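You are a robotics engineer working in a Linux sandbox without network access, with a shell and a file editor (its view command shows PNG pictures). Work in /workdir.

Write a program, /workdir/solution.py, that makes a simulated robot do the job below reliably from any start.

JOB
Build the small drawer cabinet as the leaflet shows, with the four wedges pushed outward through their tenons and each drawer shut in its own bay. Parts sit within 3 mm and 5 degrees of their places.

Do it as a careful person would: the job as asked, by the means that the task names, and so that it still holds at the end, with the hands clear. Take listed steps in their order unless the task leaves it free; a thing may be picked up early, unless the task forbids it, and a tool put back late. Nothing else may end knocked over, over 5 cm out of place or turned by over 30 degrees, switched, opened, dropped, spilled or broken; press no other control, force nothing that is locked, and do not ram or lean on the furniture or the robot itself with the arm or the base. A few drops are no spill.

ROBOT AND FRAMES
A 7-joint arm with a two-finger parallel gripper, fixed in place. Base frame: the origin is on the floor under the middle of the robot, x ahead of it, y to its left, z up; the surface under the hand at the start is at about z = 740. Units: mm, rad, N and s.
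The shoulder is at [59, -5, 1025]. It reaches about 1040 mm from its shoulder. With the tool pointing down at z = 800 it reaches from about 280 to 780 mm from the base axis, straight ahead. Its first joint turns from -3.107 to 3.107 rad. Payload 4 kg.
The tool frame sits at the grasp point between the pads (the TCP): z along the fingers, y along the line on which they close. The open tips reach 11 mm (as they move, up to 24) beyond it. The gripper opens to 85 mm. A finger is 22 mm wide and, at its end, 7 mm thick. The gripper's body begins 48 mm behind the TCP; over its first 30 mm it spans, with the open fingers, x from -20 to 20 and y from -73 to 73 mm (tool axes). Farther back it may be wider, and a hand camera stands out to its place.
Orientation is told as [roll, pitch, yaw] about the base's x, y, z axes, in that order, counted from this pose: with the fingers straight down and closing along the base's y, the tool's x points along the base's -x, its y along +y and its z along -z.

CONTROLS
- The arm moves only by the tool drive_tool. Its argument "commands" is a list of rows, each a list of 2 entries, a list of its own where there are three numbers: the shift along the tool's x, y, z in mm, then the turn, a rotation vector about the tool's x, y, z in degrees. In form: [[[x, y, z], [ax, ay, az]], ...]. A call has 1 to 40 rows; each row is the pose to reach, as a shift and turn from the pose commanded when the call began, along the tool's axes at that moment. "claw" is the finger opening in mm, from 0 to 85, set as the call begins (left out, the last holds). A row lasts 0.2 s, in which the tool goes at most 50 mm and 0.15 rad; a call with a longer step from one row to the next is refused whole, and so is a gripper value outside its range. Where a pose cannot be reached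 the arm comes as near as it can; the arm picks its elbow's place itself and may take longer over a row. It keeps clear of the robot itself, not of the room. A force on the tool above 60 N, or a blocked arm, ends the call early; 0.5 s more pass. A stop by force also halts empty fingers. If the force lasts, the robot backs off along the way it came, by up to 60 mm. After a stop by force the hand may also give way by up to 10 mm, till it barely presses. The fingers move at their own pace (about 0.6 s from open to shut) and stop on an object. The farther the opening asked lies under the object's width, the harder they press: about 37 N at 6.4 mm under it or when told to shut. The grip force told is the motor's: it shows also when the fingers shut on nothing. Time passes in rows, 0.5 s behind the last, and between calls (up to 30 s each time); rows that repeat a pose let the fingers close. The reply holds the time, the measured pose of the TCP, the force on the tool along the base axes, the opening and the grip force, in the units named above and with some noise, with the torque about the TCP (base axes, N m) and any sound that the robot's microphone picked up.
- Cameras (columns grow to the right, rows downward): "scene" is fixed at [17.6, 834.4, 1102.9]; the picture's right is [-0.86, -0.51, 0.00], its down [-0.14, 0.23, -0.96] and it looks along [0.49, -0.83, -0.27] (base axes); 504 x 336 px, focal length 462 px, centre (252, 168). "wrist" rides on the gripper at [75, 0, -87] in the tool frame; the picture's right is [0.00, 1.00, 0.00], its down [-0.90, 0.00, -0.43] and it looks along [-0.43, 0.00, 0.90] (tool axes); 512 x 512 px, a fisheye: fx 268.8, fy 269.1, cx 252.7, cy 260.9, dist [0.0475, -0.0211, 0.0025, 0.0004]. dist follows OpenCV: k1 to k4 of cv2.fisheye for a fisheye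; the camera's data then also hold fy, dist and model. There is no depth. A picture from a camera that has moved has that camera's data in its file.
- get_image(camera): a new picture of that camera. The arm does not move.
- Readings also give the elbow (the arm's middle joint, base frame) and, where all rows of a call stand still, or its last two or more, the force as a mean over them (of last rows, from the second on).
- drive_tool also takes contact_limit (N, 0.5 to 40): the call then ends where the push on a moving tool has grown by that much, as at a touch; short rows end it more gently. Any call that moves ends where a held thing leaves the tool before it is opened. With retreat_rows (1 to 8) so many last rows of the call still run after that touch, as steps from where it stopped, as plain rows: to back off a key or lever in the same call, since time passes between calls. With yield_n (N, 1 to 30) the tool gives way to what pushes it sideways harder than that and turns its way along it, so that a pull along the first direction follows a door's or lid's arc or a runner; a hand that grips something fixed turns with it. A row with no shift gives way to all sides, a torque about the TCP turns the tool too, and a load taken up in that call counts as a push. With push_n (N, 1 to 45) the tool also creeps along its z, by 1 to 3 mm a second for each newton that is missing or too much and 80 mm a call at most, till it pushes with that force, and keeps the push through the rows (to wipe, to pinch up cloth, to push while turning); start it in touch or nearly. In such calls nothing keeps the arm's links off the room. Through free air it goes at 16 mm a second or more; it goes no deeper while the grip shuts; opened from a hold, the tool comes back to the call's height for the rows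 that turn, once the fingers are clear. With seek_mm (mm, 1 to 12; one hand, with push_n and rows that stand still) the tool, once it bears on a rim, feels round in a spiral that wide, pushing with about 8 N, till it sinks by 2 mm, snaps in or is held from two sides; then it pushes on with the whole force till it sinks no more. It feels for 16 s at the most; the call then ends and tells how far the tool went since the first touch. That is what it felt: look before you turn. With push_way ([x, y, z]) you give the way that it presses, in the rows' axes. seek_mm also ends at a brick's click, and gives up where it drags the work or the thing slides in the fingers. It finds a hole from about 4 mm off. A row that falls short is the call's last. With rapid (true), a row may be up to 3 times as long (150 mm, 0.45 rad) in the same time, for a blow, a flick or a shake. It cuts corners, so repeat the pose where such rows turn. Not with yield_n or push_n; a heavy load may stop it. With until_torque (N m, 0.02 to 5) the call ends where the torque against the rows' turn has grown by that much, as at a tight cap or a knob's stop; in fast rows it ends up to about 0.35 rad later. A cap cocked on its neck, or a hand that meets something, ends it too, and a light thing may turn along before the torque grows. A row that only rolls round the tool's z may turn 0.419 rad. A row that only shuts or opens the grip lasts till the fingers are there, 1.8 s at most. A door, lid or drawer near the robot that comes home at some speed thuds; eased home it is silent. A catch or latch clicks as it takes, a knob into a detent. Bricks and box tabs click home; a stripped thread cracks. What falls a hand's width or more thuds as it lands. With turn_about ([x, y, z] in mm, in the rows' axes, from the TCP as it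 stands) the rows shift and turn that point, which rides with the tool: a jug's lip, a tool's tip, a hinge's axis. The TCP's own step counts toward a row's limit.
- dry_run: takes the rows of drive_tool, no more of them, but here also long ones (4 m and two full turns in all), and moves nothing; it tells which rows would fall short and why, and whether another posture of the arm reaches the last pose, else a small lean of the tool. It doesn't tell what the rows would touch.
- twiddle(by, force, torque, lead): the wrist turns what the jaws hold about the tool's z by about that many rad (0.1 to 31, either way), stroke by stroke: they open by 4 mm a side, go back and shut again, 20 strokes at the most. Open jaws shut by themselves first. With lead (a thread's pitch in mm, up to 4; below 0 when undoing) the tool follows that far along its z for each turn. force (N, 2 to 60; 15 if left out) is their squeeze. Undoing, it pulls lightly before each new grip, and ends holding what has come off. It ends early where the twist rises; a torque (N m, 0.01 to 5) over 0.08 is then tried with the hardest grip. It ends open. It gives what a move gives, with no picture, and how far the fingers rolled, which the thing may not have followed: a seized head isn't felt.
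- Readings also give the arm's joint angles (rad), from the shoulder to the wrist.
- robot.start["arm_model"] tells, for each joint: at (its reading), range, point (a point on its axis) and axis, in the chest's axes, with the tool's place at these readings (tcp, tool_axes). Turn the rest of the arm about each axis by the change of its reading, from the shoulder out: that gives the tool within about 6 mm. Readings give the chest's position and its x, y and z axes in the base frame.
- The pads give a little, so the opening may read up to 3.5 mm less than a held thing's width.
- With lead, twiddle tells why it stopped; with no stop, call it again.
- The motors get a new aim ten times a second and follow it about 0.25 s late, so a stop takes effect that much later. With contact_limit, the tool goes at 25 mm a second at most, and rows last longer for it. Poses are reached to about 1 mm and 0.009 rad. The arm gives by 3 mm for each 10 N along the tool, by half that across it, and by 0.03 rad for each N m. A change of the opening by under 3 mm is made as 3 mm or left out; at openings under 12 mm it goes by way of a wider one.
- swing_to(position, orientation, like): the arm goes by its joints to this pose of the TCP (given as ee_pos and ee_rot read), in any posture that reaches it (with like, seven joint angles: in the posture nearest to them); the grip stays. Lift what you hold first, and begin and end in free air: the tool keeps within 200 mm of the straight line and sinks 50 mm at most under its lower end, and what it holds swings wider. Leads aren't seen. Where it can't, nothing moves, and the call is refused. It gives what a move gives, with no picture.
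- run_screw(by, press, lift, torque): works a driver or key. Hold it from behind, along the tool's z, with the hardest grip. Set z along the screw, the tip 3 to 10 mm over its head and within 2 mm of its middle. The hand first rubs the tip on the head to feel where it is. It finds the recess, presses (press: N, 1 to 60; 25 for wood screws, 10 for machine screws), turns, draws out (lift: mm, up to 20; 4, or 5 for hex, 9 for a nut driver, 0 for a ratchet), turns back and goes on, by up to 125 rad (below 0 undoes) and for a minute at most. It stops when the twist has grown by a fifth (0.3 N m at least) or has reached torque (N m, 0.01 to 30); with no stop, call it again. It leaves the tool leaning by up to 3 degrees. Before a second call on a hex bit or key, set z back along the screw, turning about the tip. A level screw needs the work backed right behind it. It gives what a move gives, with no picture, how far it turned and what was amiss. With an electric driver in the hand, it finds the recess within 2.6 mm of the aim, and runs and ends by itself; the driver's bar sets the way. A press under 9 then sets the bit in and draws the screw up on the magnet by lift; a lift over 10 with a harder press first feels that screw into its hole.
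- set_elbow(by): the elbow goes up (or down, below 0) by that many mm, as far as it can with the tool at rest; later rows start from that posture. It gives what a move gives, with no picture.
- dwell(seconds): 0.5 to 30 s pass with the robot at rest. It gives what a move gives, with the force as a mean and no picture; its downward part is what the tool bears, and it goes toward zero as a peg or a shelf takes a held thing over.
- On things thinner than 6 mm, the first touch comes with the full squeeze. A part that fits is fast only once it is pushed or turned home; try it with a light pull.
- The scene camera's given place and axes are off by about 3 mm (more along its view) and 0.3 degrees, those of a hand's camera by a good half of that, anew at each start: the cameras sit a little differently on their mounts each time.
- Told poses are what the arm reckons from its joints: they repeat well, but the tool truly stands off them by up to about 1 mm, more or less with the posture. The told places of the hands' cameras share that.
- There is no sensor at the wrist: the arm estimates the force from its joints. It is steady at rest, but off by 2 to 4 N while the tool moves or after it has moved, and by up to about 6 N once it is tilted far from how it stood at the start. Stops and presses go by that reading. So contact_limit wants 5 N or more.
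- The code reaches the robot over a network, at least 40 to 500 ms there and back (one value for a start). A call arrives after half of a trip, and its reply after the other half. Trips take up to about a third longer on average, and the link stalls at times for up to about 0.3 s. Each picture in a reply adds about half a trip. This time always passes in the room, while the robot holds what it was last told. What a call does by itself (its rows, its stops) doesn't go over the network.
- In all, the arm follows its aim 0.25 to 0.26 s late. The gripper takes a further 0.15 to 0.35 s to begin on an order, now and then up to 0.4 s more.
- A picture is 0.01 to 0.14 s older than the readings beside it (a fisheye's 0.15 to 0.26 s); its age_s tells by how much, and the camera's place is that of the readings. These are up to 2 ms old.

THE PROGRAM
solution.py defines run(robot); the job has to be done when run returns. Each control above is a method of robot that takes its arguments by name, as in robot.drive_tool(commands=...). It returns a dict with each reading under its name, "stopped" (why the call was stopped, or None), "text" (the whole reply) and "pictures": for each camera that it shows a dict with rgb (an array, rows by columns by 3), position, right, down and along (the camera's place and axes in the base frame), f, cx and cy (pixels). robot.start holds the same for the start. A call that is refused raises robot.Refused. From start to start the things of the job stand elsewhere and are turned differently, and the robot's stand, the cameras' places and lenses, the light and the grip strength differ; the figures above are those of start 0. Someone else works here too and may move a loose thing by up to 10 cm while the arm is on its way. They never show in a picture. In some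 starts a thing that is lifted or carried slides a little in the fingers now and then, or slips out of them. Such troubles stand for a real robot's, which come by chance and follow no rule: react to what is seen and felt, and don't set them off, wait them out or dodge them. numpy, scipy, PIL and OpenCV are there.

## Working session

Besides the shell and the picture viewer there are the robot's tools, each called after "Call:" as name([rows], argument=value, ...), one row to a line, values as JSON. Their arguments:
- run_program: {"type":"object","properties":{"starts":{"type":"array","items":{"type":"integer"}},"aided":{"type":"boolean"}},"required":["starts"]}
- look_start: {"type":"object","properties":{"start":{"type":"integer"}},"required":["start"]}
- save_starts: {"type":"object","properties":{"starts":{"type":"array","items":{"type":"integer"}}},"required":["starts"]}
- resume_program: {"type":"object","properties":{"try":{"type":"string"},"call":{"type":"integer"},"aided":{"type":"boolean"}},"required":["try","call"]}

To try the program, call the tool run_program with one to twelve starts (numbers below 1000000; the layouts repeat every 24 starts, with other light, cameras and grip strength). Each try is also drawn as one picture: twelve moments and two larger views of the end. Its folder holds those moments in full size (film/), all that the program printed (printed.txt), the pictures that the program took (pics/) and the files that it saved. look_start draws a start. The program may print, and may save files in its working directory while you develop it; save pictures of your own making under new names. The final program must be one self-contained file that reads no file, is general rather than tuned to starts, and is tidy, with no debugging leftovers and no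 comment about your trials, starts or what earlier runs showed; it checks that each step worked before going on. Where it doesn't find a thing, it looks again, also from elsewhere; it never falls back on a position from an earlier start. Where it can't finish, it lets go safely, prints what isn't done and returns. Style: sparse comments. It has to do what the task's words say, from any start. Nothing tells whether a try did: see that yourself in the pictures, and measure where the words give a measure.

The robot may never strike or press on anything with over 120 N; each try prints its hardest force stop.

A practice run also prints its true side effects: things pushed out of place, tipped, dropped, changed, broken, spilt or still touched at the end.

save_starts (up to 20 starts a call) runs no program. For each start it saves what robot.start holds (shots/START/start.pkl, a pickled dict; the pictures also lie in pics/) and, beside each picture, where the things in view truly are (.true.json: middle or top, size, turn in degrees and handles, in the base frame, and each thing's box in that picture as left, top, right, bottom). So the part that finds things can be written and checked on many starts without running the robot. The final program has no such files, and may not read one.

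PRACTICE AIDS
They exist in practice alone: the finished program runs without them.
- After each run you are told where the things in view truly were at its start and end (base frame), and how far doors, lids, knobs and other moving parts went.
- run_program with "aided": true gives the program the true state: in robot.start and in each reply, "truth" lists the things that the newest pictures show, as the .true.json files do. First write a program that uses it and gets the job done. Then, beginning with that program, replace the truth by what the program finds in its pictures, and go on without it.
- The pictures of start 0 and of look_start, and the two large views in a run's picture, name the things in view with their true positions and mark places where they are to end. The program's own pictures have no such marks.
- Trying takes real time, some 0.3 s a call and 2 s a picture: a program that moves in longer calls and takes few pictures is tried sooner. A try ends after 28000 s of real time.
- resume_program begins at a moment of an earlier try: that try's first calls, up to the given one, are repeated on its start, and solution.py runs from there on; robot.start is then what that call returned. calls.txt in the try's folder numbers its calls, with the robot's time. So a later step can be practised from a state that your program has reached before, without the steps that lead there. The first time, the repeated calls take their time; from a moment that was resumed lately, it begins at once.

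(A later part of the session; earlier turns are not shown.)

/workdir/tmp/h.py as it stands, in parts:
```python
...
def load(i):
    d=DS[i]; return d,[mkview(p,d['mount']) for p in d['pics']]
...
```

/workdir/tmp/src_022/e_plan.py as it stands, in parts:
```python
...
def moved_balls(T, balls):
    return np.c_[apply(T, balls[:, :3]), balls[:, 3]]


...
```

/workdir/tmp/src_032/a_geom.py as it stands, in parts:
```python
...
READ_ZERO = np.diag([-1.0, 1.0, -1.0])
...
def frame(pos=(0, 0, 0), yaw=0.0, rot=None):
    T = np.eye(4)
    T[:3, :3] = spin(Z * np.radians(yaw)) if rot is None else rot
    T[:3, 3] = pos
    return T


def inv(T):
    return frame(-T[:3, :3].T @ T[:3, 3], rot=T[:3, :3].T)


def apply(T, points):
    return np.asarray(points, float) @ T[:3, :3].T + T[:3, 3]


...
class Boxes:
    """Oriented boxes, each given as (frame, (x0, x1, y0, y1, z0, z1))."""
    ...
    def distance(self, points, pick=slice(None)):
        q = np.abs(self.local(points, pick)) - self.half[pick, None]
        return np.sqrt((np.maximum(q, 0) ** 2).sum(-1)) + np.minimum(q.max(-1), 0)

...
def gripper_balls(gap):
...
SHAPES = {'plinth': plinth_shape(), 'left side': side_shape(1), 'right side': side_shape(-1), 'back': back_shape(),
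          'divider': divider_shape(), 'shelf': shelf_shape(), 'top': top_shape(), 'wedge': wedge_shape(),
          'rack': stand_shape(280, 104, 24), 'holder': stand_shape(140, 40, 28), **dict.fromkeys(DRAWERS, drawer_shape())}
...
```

View /workdir/tmp/v.png

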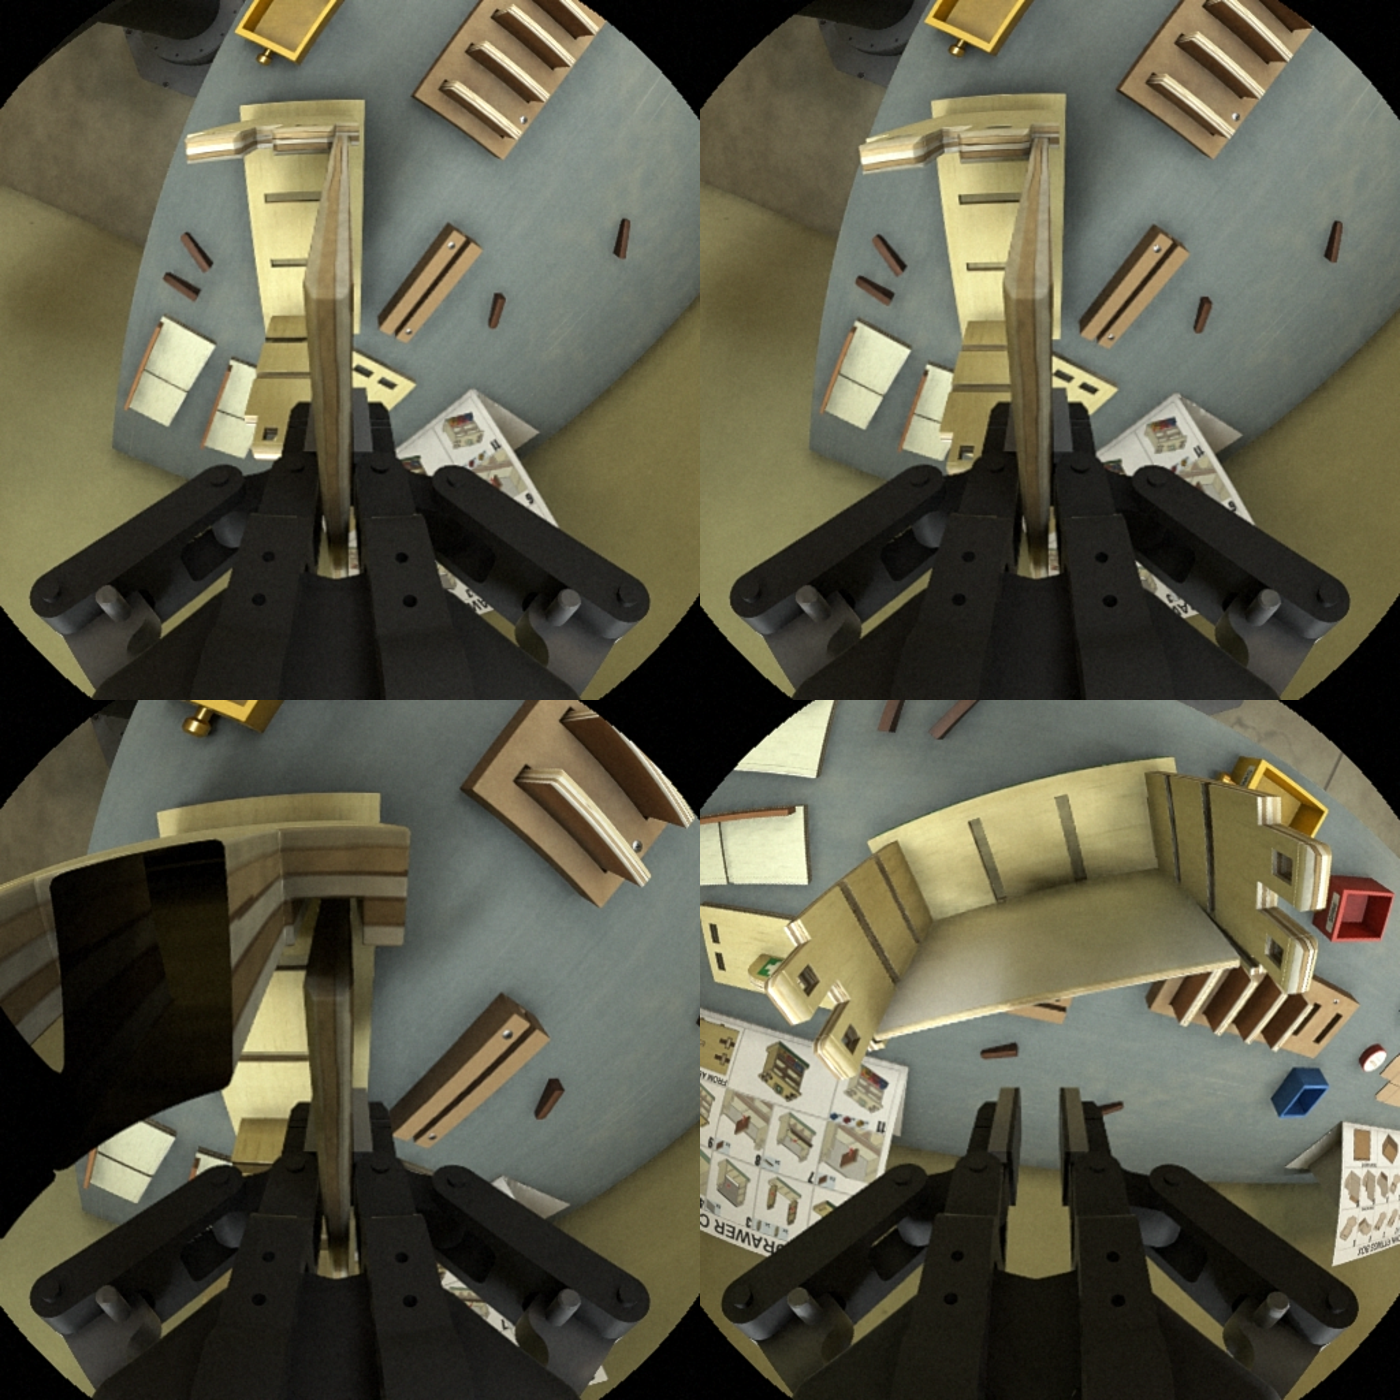

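```bash
cd /workdir && ./r - <<'E'
from dev import *
import json
log=pickle.load(open('runs/032_start12/log.pkl','rb'))
for n in (109,111):
    d=log[n][2]
    pl=[t for t in d['truth'] if 'plinth' in t['name']][0]
    site=frame((*pl['centre'][:2],764),pl['yaw'])
    R=Rotation.from_euler('xyz',d['ee_rot']).as_matrix()@READ_ZERO
    T=frame(d['ee_pos'],rot=R)
    print(pl, np.round(apply(inv(site)@T,[(0,0,0),(75,0,-87)]),1))
    b=moved_balls(inv(site)@T,gripper_balls(6))
    B=Boxes([(frame((-105,0,0)),bx) for bx in SHAPES['left side'].boxes])
    D=B.distance(b[:,:3])-b[:,3]
    k=np.unravel_index(D.argmin(),D.shape); print(D.min(),k,gripper_balls(6)[k[1]],b[k[1]])
E
grep -n "back" src/e_plan.py src/d_arm.py | cut -c1-220
```

```text
{'name': 'cabinet plinth', 'centre': [488.0, 223.0, 752.0], 'size': [250.0, 110.0, 24.0], 'yaw': -15.0, 'tilt': 0, 'foot_top_z': [740.0, 764.0]} [[ -30.8   36.   258.4]
 [-125.5   36.   323.4]]
79.63310053997026 (np.int64(3), np.int64(7)) [ 7.75 -6.25 21.2   3.25] [-32.84  29.72 235.93   3.25]
{'name': 'cabinet plinth', 'centre': [488.0, 223.0, 752.0], 'size': [250.0, 110.0, 24.0], 'yaw': -15.0, 'tilt': 0, 'foot_top_z': [740.0, 764.0]} [[ -30.    36.4  121.2]
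 [-124.9   36.2  186. ]]
12.324480039001504 (np.int64(3), np.int64(249)) [  74.   -6. -102.   10.] [-127.76   30.19  200.75   10.  ]
src/e_plan.py:17:        if kind == 'back' and tilt < 0:
src/e_plan.py:58:    'back': grip_options('back', (0, 0), LENGTHWISE, 6, (22,),
src/e_plan.py:128:    steps.append(seat('back', 'back', 0, 37, 0, (0, 12, 164), (0, -0.7, 159), LENGTHWISE))
src/e_plan.py:142:    """From where a part is lined up to where it is guided. The back goes in one corner after the other."""
src/e_plan.py:143:    if seat.kind == 'back':
src/e_plan.py:307:        """The loose things that the plinth would lie on here, or keep the hand from before and after the back is in."""
src/d_arm.py:97:        """A price for a wrist that is straight or bent backwards, where its joints spin."""
src/d_arm.py:151:        rise, sink, out, back = a.copy(), b.copy(), a.copy(), b.copy()
src/d_arm.py:152:        for near, via in ((rise, out), (sink, back)):
src/d_arm.py:165:            out[3], back[3] = a[3] + np.sort(pick(0, 1, 2)) * (b[3] - a[3])
src/d_arm.py:166:        return np.array([a, rise, out, back, sink, b])
```

```bash
cd /workdir && cat src/e_plan.py
```

```text
# ---------------------------------------------------------------- grips and seats

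# the tool's pose in the part's frame, the offset from which the open fingers come, and the part's axis that is up
Grip = namedtuple('Grip', 'T away width opening cost up', defaults=[Z])


def grip_options(kind, base, headings, width, openings, options, rest=np.eye(4)):
    """Each option: offset towards the camera's side, height of the fingertips, tilt in degrees and cost."""
    grips, height = [], apply(rest, SHAPES[kind].corners)[:, 2].max()
    for heading, (offset, low, tilt, cost), (k, opening) in itertools.product(headings, options, enumerate(openings)):
        h, t, reach = np.radians(heading), np.radians(tilt), tip_reach(width)
        ahead = np.array([np.cos(h), np.sin(h), 0])
        at = (*base, low + reach * np.cos(t) + 11 * abs(np.sin(t))) + ahead * (offset - (reach - 8) * np.sin(t))
        away = Z * max(40.0, height - low + 14)
        if kind == 'back' and tilt < 0:
            away = ahead * (130 - offset) + 8 * Z
        grips.append(Grip(inv(rest) @ tool_pose(*at, h, t), away, width, opening, cost + 0.6 * k, rest[2, :3]))
    return grips


def tilted(offset, low, tilts, cost=0.0):
    return [(offset, low, tilt, cost + abs(tilt) / 25) for tilt in tilts]


LENGTHWISE, CROSSWISE = (0, 180), (90, -90)
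CARRY_ONLY = 10.0


def side_grips(inward):
    return [grip for heading, cost in ((inward, 0), (inward + 180, 1.5))
            for grip in grip_options('left side', (0, 0), [heading], 66, (80,), tilted(0, 155, (0, 12, -10), cost))]


def fallen_grips(kind, which, point, axis, width, low, tilts, cost=CARRY_ONLY):
    """Grips along an axis of a part that lies in one of its other rests."""
    grips = []
    for rest in (RESTS[kind][k] for k in which):
        x, y, _ = rest[:3, :3] @ axis
        headings = np.degrees(np.arctan2(y, x)) + np.array(CROSSWISE)
        grips += grip_options(kind, apply(rest, point)[:2], headings, width, [min(85, width + 14)],
                              tilted(0, low, tilts, cost), rest)
    return grips


DRAWER_GRIPS = [grip for base, headings, width, openings, options in (
    ((0, -26), (-90,), 58, (74, 68), [(0, 9, -24, 0), (0, 9, -32, 0.6), (-2, 9, -18, 0.6)]),
    ((0, -26), (90,), 58, (74, 68), [(0, 9, 48, 1.5), (0, 9, 58, 2)]),
    ((0, 0), CROSSWISE, 58, (74, 68), tilted(0, 14, (0, 20, 40, 55), 2)),
    ((-27, 0), CROSSWISE, 4, (18,), tilted(0, 20, (0, 25, 50), 4)),
    ((27, 0), CROSSWISE, 4, (18,), tilted(0, 20, (0, 25, 50), 4)),
    ((0, -36), LENGTHWISE, 6, (18,), tilted(0, 27, (0, 25, 50), 4)))
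    for grip in grip_options(DRAWERS[0], base, headings, width, openings, options)]
GRIPS = {
    'plinth': grip_options('plinth', (0, -2.5), CROSSWISE, 59.2, (62.2,), [(0, 18.3, 0, 0)]),
    'left side': side_grips(0), 'right side': side_grips(180),
    'back': grip_options('back', (0, 0), LENGTHWISE, 6, (22,),
                         [(45, 94, 0, 0.6), (25, 95, -15, 0), (18, 96, -24, 0.5), (12, 96, -30, 1)]),
    'divider': grip_options('divider', (0, 0), CROSSWISE, 9, (22,),
                            [(0, 19, 0, 0), (0, 19, -15, 0.7), (-16, 18, 33, 1), (-20, 18, 27, 1.3),
                             (-16, 18, 45, 2), (-8, 22, 18, 1), (-8, 23, 33, 1.6), (20, 19, 0, 0.8), (-20, 19, 0, 1),
                             (14, 19, -15, 1)]),
    'shelf': grip_options('shelf', (0, -36), LENGTHWISE, 6, (20,), tilted(-12, 10.5, (0,)) + tilted(0, 10.5, (15, 30, 45))),
    'top': (grip_options('top', (0, 0), LENGTHWISE, 12, (28,), tilted(0, 16, (0, 15, 30, 45)))
            + grip_options('top', (0, 0), CROSSWISE, 66, (80,), tilted(0, 15, (0, 20, 35, 45, 55, 62), 1))),
    'wedge': (grip_options('wedge', (0, -16), [90], 10, (24, 18), tilted(0, 2, (0, 12, -12, 25, 33, 40, 52)))
              + grip_options('wedge', (0, -16), [-90], 10, (24, 18), tilted(0, 2, (0, 12, 25, 33, 40, 52), CARRY_ONLY))
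              + grip_options('wedge', (0, 0), LENGTHWISE, 48, (62,),
                             tilted(0, 2, (0, 25, 40, 52, 62), CARRY_ONLY + 2) + tilted(5, 2, (33,), CARRY_ONLY + 2))),
    **dict.fromkeys(DRAWERS, DRAWER_GRIPS)}
ROLLS = (0, 25, 46, 55, 65, -27, -36, -44)
for kinds, *how in ((('left side', 'right side'), (0, 1), (0, 0, 170), Y, 66, 1.5, (55, 63, 70), 2),
                    (('left side', 'right side'), (0, 1), (0, 0, 170), Y, 66, 1.5, (0, 25, -25)),
                    (('left side', 'right side'), (0, 1), (0, 0, -13), Y, 50, 1.5, (0, 25, -25), CARRY_ONLY + 3),
                    (('divider',), (1,), (0, 0, 24.5), Y, 72, 1.5, ROLLS),
                    (('divider',), (1,), (0, 0, 24.5), Z, 49, 1.5, (0, 25, 50)),
                    (('divider',), (2,), (0, 0, 24.5), X, 9, 26, ROLLS),
                    (('wedge',), (1, 2), (0, 0, 7), Y, 48, 1.5, (0, 25, 58, 65, 72)),
                    (('wedge',), (1, 2), (0, -10, 7), Z, 14, 1.5, (0, 25, 50)),
                    (('wedge',), (3,), (0, 0, 6), Y, 48, 1.5, (0, 25, 58, 65, 72)),
                    (('wedge',), (3,), (0, -16, 6), X, 10, 1.5, (0, 25, 50)),
                    (DRAWERS, (1, 2), (0, 0, 20), Y, 78, 37, ROLLS),
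                    (DRAWERS, (3,), (0, 0, 20), X, 58, 32, ROLLS),
                    (DRAWERS, (4,), (0, 0, 20), X, 58, 12, ROLLS)):
    GRIPS.update({kind: GRIPS[kind] + fallen_grips(kind, *how) for kind in kinds})


def grips_for(kind, T):
    """The grips for a part that lies like this, the cheapest first."""
    return sorted((grip for grip in GRIPS[kind] if lean_of(T, grip.up) < 48), key=lambda grip: grip.cost)


def hand_at(T, grip, offset):
    """The tool's pose for a grip, drawn off by an offset that counts as if the part stood upright."""
    G, way = T @ grip.T, apply(frame(yaw=yaw_of(T)), offset)
    return shifted(G, way - G[:3, 1] * (G[:3, 1] @ way))


def headroom(rest, grip):
    """How far over a rest a part that was taken lying otherwise has to be let go, for the hand to stay clear."""
    if lean_of(rest, grip.up) < 48:
        return 0.0
    balls = moved_balls(rest @ grip.T, gripper_balls(grip.width))
    return max(0.0, 2.5 - (balls[:, 2] - balls[:, 3]).min()) if abs((rest @ grip.T)[2, 1]) < 0.2 else np.inf


def pusher(gap, y, z, tilt, cost):
    """A way to push a drawer, with the fingertips' leading corner at y, z in the drawer's frame."""
    T = tool_pose(0, 0, 0, -np.pi / 2, np.radians(tilt))
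    return Grip(shifted(T, (0, y, z) - apply(T, (-11, 0, tip_reach(gap)))), -62 * Y, gap, gap, cost)


PUSHERS = [pusher(26, -39, 18, -36, 0), pusher(26, -39, 16, -30, 0.3), pusher(26, -39, 20, -45, 0.6),
           *[pusher(0, -55, 14, tilt, 1.5) for tilt in (-16, -22, -30)]]

# a part's pose in the plinth's frame, the turns that leave it the same, and offsets on its way in:
# where it waits, where it is lined up, and where it is let go
Seat = namedtuple('Seat', 'index name kind T turns wait ready free way')


def seats():
    def seat(name, kind, x, y, z, wait, ready, turns=(0,), yaw=0, free=(0, 0, 0)):
        way = unit(np.subtract(free, ready)).round()
        return Seat(0, name, kind, frame((x, y, 24 + z), yaw), turns, *np.array([wait, ready, free, way], float))

    steps = [seat(kind, kind, x, 0, 0, (0, 0, 34), (0, 0, 19)) for kind, x in (('right side', 105), ('left side', -105))]
    steps.append(seat('back', 'back', 0, 37, 0, (0, 12, 164), (0, -0.7, 159), LENGTHWISE))
    steps += [seat('bottom divider', 'divider', x, -2.5, -7, (0, -10, 22), (0, -0.3, 11), LENGTHWISE) for x in (34.5, -34.5)]
    for level, z in (('lower', 42), ('upper', 97)):
        steps.append(seat(level + ' shelf', 'shelf', 0, -6, z, (0, -98, 0), (0, -83, 0), free=(0, -0.8, 0)))
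        steps.append(seat(level + ' divider', 'divider', 0, -2.5, z + 5, (0, -10, 30), (0, 0, 22), LENGTHWISE))
    steps.append(seat('top', 'top', 0, 0, 151.2, (0, -105, 56), (0, 0, 43), LENGTHWISE))
    steps += [seat('wedge', 'wedge', 101 * k, y, 163.2, (-35 * k, 0, 34), (-34 * k, 0, 0), yaw=-90 * k)
              for y in (20, -20) for k in (1, -1)]
    steps += [seat(kind, kind, x, -5, 0, (0, -93, 8), (0, -84, 1), free=(0, -38, 0))
              for kind, x in zip(DRAWERS, (-69, 0, 69))]
    return [step._replace(index=k) for k, step in enumerate(steps)]


def entry_poses(seat):
    """From where a part is lined up to where it is guided. The back goes in one corner after the other."""
    if seat.kind == 'back':
        steps = (-2, -0.7, 159, 2), (-2, -0.7, 151, 2), (1.8, -0.5, 151, 2), (1.8, -0.5, 143.5, 2), (0, -0.2, 138, 0)
        return [seat.T @ frame(step[:3], rot=spin(Y * np.radians(step[3]))) for step in steps]
    depths = (0, 18) if (seat.free - seat.ready) @ seat.way > 25 else (0,)
    return [shifted(seat.T, seat.ready + depth * seat.way) for depth in depths]


def assembly(filled):
    return joined([(SHAPES['plinth'], frame())] + [(SHAPES[seat.kind], seat.T) for seat in filled])


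SEATS = seats()
STAGES = [assembly(SEATS[:k]) for k in range(len(SEATS) + 1)]
PUSHED = ('shelf', *DRAWERS)


class Thing:
    def __init__(self, kind, T, shape=None, racked=False):
        self.kind, self.shape, self.T = kind, shape or SHAPES[kind], T
        self.racked, self.origin, self.unsure, self.lost = racked, T, False, False

    def boxes(self):
        return [(self.T, box) for box in self.shape.boxes]

    @property
    def centre(self):
        return apply(self.T, self.shape.middle)


def release_opening(grip):
    return min(grip.opening, grip.width + 8)


def seat_pose(site, seat, turn, offset):
    return site @ shifted(seat.T @ frame(yaw=turn), offset)


class Layout:
    """What is known to stand where, and what the arm can do there. A price tells how awkward that is."""

    def __init__(self, chain):
        self.chain, self.things, self.cabinet, self.room, self.barred = chain, [], None, None, []
        self.walls, self.furniture = [(frame((0, 0, TABLE)), (-2000, 2000, -2000, 2000, -100, 270))], []

    def furnish(self, room):
        """The rack is fixed to the table, so it tells where the table's edges, the walls and the stores are."""
        self.room = room
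        self.walls = [(room, box) for box in ((-2000, 2000, -2000, 2000, -100, 0), (860, 1000, -2000, 2000, 0, 1500),
                                              (-2000, 2000, 470, 600, 0, 1500))]
        self.furniture = [(room, (-700, -280, -150, 130, 0, 45)), (room, (-700, -420, 170, 470, 0, 270))]
        self.furniture += [(room @ T, box) for kind, T in STANDS for box in SHAPES[kind].boxes]

    def cover(self, *without):
        return self.furniture + [box for thing in self.things if thing not in without for box in thing.boxes()]

    def solids(self, *without, extra=()):
        return Boxes(self.walls + self.cover(*without) + list(extra))

    def later(self, thing, site, seat):
        """The solids round a thing when its turn comes, with some room to spare round the cabinet."""
        stage = [(site, np.add(box, (-6, 6, -6, 6, 0, 0))) for box in STAGES[seat.index].boxes]
        return self.solids(thing, self.cabinet, extra=stage)

    def on_table(self, shape, T):
        corners = apply(inv(self.room) @ T, shape.corners)
        return (corners[:, :2] > (-270, -222)).all() and (corners[:, :2] < (840, 400)).all()

    def fallen(self, thing):
        """Whether a loose thing does not stand upright on the table."""
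        return not thing.racked and (lean_of(thing.T) > 2 or abs(thing.T[2, 3] - self.room[2, 3]) > 2)

    def hazard(self, points):
        """How bad a fall from these points would be: worse from high up, and near the table's edge."""
        _, y, height = np.moveaxis(apply(inv(self.room), points), -1, 0)
        return height / 100 + 25 * np.clip((0.4 * height - y - 195) / 80, 0, 1) ** 2

    def price(self, solids, poses, gap, least):
        slack = min(self.chain.slack(T) for T in poses)
        barred = sum(any(np.less(apart(T, B), (25, 6)).all() for T in poses[:2])
                     for B in self.barred if np.abs(B - poses[0]).max() < 200)
        if slack < 3 or barred > 1:
            return np.inf
        clearance = solids.clearance(np.vstack([moved_balls(T, gripper_balls(gap)) for T in poses]), least + 3)
        price = max(0, 30 - slack) / 15 + (least + 3 - clearance) / 3 + self.chain.strain(poses[0]) / 2 + 8 * barred
        return price if clearance >= least else np.inf

    def pick_price(self, T, grip, solids, least=1.0):
        poses = [hand_at(T, grip, offset) for offset in (25 * Z, *np.linspace(grip.away, 0 * Z, 4))]
        return self.price(solids, poses, grip.opening, least)

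    def can_pick(self, thing, solids):
        return any(self.pick_price(thing.T, grip, solids) < np.inf for grip in grips_for(thing.kind, thing.T))

    def picks(self, thing, solids):
        """The grips that a thing can be carried by, each with its price."""
        picks = [(grip.cost % CARRY_ONLY / 2 + self.pick_price(thing.T, grip, solids), grip)
                 for grip in grips_for(thing.kind, thing.T)]
        return [pick for pick in picks if pick[0] < np.inf]

    def seat_price(self, site, seat, turn, grip, solids):
        poses = [seat_pose(site, seat, turn, offset) @ grip.T
                 for offset in (seat.wait, *np.linspace(seat.ready, seat.free, 4))]
        price = self.price(solids, poses, grip.width, 0.8)
        return price + self.price(solids, poses[-1:], release_opening(grip), 0.3) / 2 if price < np.inf else price

    def pushers(self, site, seat, solids):
        """The ways to push a drawer or a shelf home, the cheapest first."""
        grips = [grip for grip in PUSHERS if grip.width or seat.kind in DRAWERS]
        prices = [grip.cost + self.price(solids, [site @ seat.T @ shifted(grip.T, offset)
                                                  for offset in np.linspace(grip.away, -3 * Y, 4)], grip.width, 0.8)
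                  for grip in grips]
        return [grips[k] for k in np.argsort(prices) if prices[k] < np.inf]

    def plans(self, T, site, seat, solids, count=3, rest=np.eye(4)):
        """The cheapest ways to take a part from a pose (None: from anywhere, in a rest) straight to its seat."""
        plans = []
        if seat.kind in DRAWERS and not self.pushers(site, seat, solids):
            return plans
        for grip in grips_for(seat.kind, rest if T is None else T):
            if grip.cost >= (plans[count - 1][0] if len(plans) >= count else np.inf) or grip.cost >= CARRY_ONLY:
                break
            price = grip.cost + (0 if T is None else self.pick_price(T, grip, solids))
            for turn in seat.turns if price < np.inf else ():
                total = price + self.seat_price(site, seat, turn, grip, solids)
                if total < np.inf:
                    plans = sorted(plans + [(total, grip, turn)], key=lambda plan: plan[0])
        return plans

    def cheapest(self, T, site, seat, solids):
        return min((plan[0] for plan in self.plans(T, site, seat, solids, 1)), default=np.inf)

    def queue(self, kind, site):
        """The things of a kind in the order of use: those that the growing cabinet would hem in come first."""
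        return sorted((t for t in self.things if t.kind == kind),
                      key=lambda t: np.linalg.norm(t.centre - site[:3, 3]) + 1000 * t.racked)

    def way_in(self, site, seat):
        """The balls of a part on its way to the seat."""
        return np.vstack([moved_balls(seat_pose(site, seat, 0, offset), SHAPES[seat.kind].balls())
                          for offset in (seat.wait, seat.ready)])

    def site_price(self, site):
        """How awkward the whole job is with the plinth here, if the loose parts were out of the way."""
        racked, total = [t for t in self.things if t.racked], 0.0
        for seat in SEATS[-3:] + SEATS[:-3]:
            stage, options = Thing('plinth', site, STAGES[seat.index]), []
            for part in [t for t in self.queue(seat.kind, site) if t in racked] or [None]:
                others = [box for t in racked if t is not part and seat.kind not in DRAWERS for box in t.boxes()]
                if Boxes(self.furniture + others).clearance(self.way_in(site, seat)) > 4:
                    solids = Boxes(self.walls + self.furniture + others + stage.boxes())
                    options += [(price, part) for price, _, _ in self.plans(part and part.T, site, seat, solids, 1)]
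                if options:
                    break
            if not options:
                return np.inf
            total, racked = total + options[0][0], [t for t in racked if t is not options[0][1]]
        return total

    def crowd(self, balls, margin, *without):
        """The loose things that lie within a margin of the balls."""
        return [t for t in self.things
                if not t.racked and t not in without and Boxes(t.boxes()).clearance(balls) < margin]

    def trapped(self, site):
        """The loose things that the plinth would lie on here, or keep the hand from before and after the back is in."""
        balls, loose = moved_balls(site, SHAPES['plinth'].balls()), [t for t in self.things if not t.racked]
        stages = [self.solids(*gone, extra=Thing('plinth', site, STAGES[k]).boxes())
                  for k, gone in ((0, loose), (3, self.things))]
        return [t for t in self.crowd(balls, 70, self.cabinet)
                if Boxes(t.boxes()).clearance(balls) < 9 or not any(self.can_pick(t, solids) for solids in stages)]

    def hindrance(self, site):
        return sum(1 if self.can_pick(t, self.solids(t)) else 25 for t in self.trapped(site))

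    def site(self):
        """The best place to move the plinth to, its price and the grip for it."""
        plinth, balls = self.cabinet, SHAPES['plinth'].balls()
        loose = [t for t in self.things if not t.racked]
        fixed, solids, here = Boxes(self.cover(*loose)), self.solids(*loose), inv(self.room) @ plinth.T
        small, large = (Boxes([box for t in loose if t is not plinth and (t.kind == 'wedge') == wedge
                               for box in t.boxes()]) for wedge in (True, False))
        grips = [grip for _, grip in self.picks(plinth, self.solids(plinth))]
        sites, best = [], (np.inf, None, None)
        for x, y, yaw in grid(span(-100, 125, 25), span(-100, 80, 20), span(-50, 50, 10)):
            site = self.room @ frame(here[:3, 3] + (x, y, 0), yaw)
            body = moved_balls(site, balls)
            if self.on_table(SHAPES['plinth'], site) and fixed.clearance(body, 12) >= 12:
                crowded = 3 * (small.clearance(body, 9) < 9) + 7 * (large.clearance(body, 9) < 9)
                sites.append((np.hypot(x, y) / 40 + abs(yaw) / 20 + crowded, site))
        for effort, site in sorted(sites, key=lambda pair: pair[0]):
            if effort + 9 > best[0]:
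                break
            carries = [(self.pick_price(site, grip, solids), grip) for grip in grips]
            price, grip = min(carries, key=lambda pair: pair[0], default=(np.inf, None))
            effort += self.hindrance(site) if price < np.inf else np.inf
            if effort + 9 < best[0]:
                best = min(best, (effort + self.site_price(site), site, grip), key=lambda option: option[0])
        return best

    def spot(self, thing, seat, site, held=None):
        """A free place from where a thing can get on to its seat, as near upright as can be, and the grip for it."""
        stage = Thing('plinth', site, STAGES[seat.index])
        lane = [(site, (-135, 135, -165 if seat.kind in DRAWERS else -65, 65, 0, 30))]
        now, later = self.solids(thing), self.later(thing, site, seat)
        picks = [(0, held)] if held else self.picks(thing, now)
        for rest in sorted(RESTS[thing.kind], key=lambda rest: round(lean_of(rest) / 90)):
            better = [other for other in RESTS[thing.kind] if lean_of(other) < lean_of(rest) - 45]
            onward = [plan[1] for plan in self.plans(None, site, seat, Boxes(self.walls + stage.boxes()), 4, rest)]
            onward += [grip for grip in grips_for(thing.kind, rest) if any(headroom(r, grip) < 10 for r in better)]
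            carries = [(price, grip, headroom(rest, grip)) for price, grip in picks if headroom(rest, grip) < 10]
            if carries and onward and lean_of(rest) < lean_of(thing.T) + 45:
                T, grip = self.place(thing, rest, carries, onward, Boxes(self.cover(thing) + lane), now, later)
                if grip:
                    return T, grip
        return None

    def place(self, thing, rest, carries, onward, taken, now, later):
        places = apply(self.room, grid(span(-240, 810, 25), span(-195, 330, 25), [0]))
        efforts = np.array([np.linalg.norm(p - thing.T[:3, 3]) / 200 + abs(self.chain.polar(p)[0] - 560) / 120
                            for p in places]) + self.hazard(places + 80 * Z) / 3
        width = np.ptp(apply(rest, thing.shape.corners), axis=0)[:2].min()
        roomy = taken.distance(places + 10 * Z).min(0) > width / 2 + 16
        balls, best = thing.shape.balls(), (np.inf, None, None)
        least = min(price + drop / 3 for price, _, drop in carries) + min(grip.cost % CARRY_ONLY for grip in onward)
        for effort, place in sorted(zip(efforts[roomy], places[roomy].tolist()))[:400]:
            if effort + least > best[0] - 1:
                break
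            for yaw in range(0, 360, 30):
                T = frame(place, yaw_of(self.room) + yaw) @ rest
                gap = taken.clearance(moved_balls(T, balls))
                if gap < 14 or not self.on_table(thing.shape, T):
                    continue
                final = min(grip.cost % CARRY_ONLY + self.pick_price(T, grip, later) for grip in onward)
                for price, grip, drop in carries:
                    price += effort + final + drop / 3 + (30 - gap) / 12
                    if price < best[0]:
                        price += self.pick_price(shifted(T, Z * drop), grip, now)
                        best = min(best, (price, shifted(T, Z * drop), grip), key=lambda spot: spot[0])
        return best[1:]

    def touches(self, thing, solids):
        """The tool's poses with the shut fingertips on top of a thing, the cheapest first."""
        balls, found = moved_balls(thing.T, thing.shape.balls()), []
        long, wide = np.argsort(thing.shape.lo - thing.shape.hi)[:2]
        sides = thing.T[:3, :3] * (thing.shape.hi - thing.shape.lo) * 0.3
        for a, b, heading, tilt in grid((0, -1, 1), (0, -1, 1), range(0, 360, 30), (0, 18, 36, 52, -18, -30)):
            point = thing.centre + a * sides[:, long] + b * sides[:, wide]
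            distance = np.linalg.norm((balls[:, :3] - point)[:, :2], axis=1)
            point[2] = balls[distance < distance.min() + 6, 2:].sum(1).max()
            T = tool_pose(0, 0, 0, *np.radians([heading, tilt]))
            T = shifted(T, point - apply(T, (-11 * np.sign(tilt), 0, tip_reach(0))))
            found.append((abs(a) + abs(b) + abs(tilt) / 30 + self.price(solids, [T, shifted(T, 30 * Z)], 0, 1.5), T))
        return [T for price, T in sorted(found, key=lambda pair: pair[0]) if price < np.inf]

    def way_out(self, thing):
        """Where to press on a thing that the fingers don't get round, and how to draw it to where they do."""
        solids, balls, options = self.solids(thing), thing.shape.balls(), []
        touches, least = self.touches(thing, solids), min(0, solids.clearance(moved_balls(thing.T, balls))) - 2
        for way in grid(*[span(-160, 160, 20)] * 2, [0]) @ self.cabinet.T[:3, :3].T if touches else ():
            steps, end = np.linspace(0 * Z, way, 9)[1:], Thing(thing.kind, shifted(thing.T, way))
            if (way.any() and self.hazard(end.centre) < 2
                    and all(solids.clearance(moved_balls(shifted(thing.T, step), balls)) > least for step in steps)):
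                count = len(self.picks(end, solids))
                options += [(np.linalg.norm(way) / 25 - min(count, 5), steps)] * (count > 0)
        for (_, steps), T in itertools.product(sorted(options, key=lambda option: option[0])[:30], touches[:60]):
            if self.price(solids, [shifted(T, step) for step in (*steps, steps[-1] + 30 * Z)], 0, 1.5) < np.inf:
                return T, steps[-1]
        return None
```

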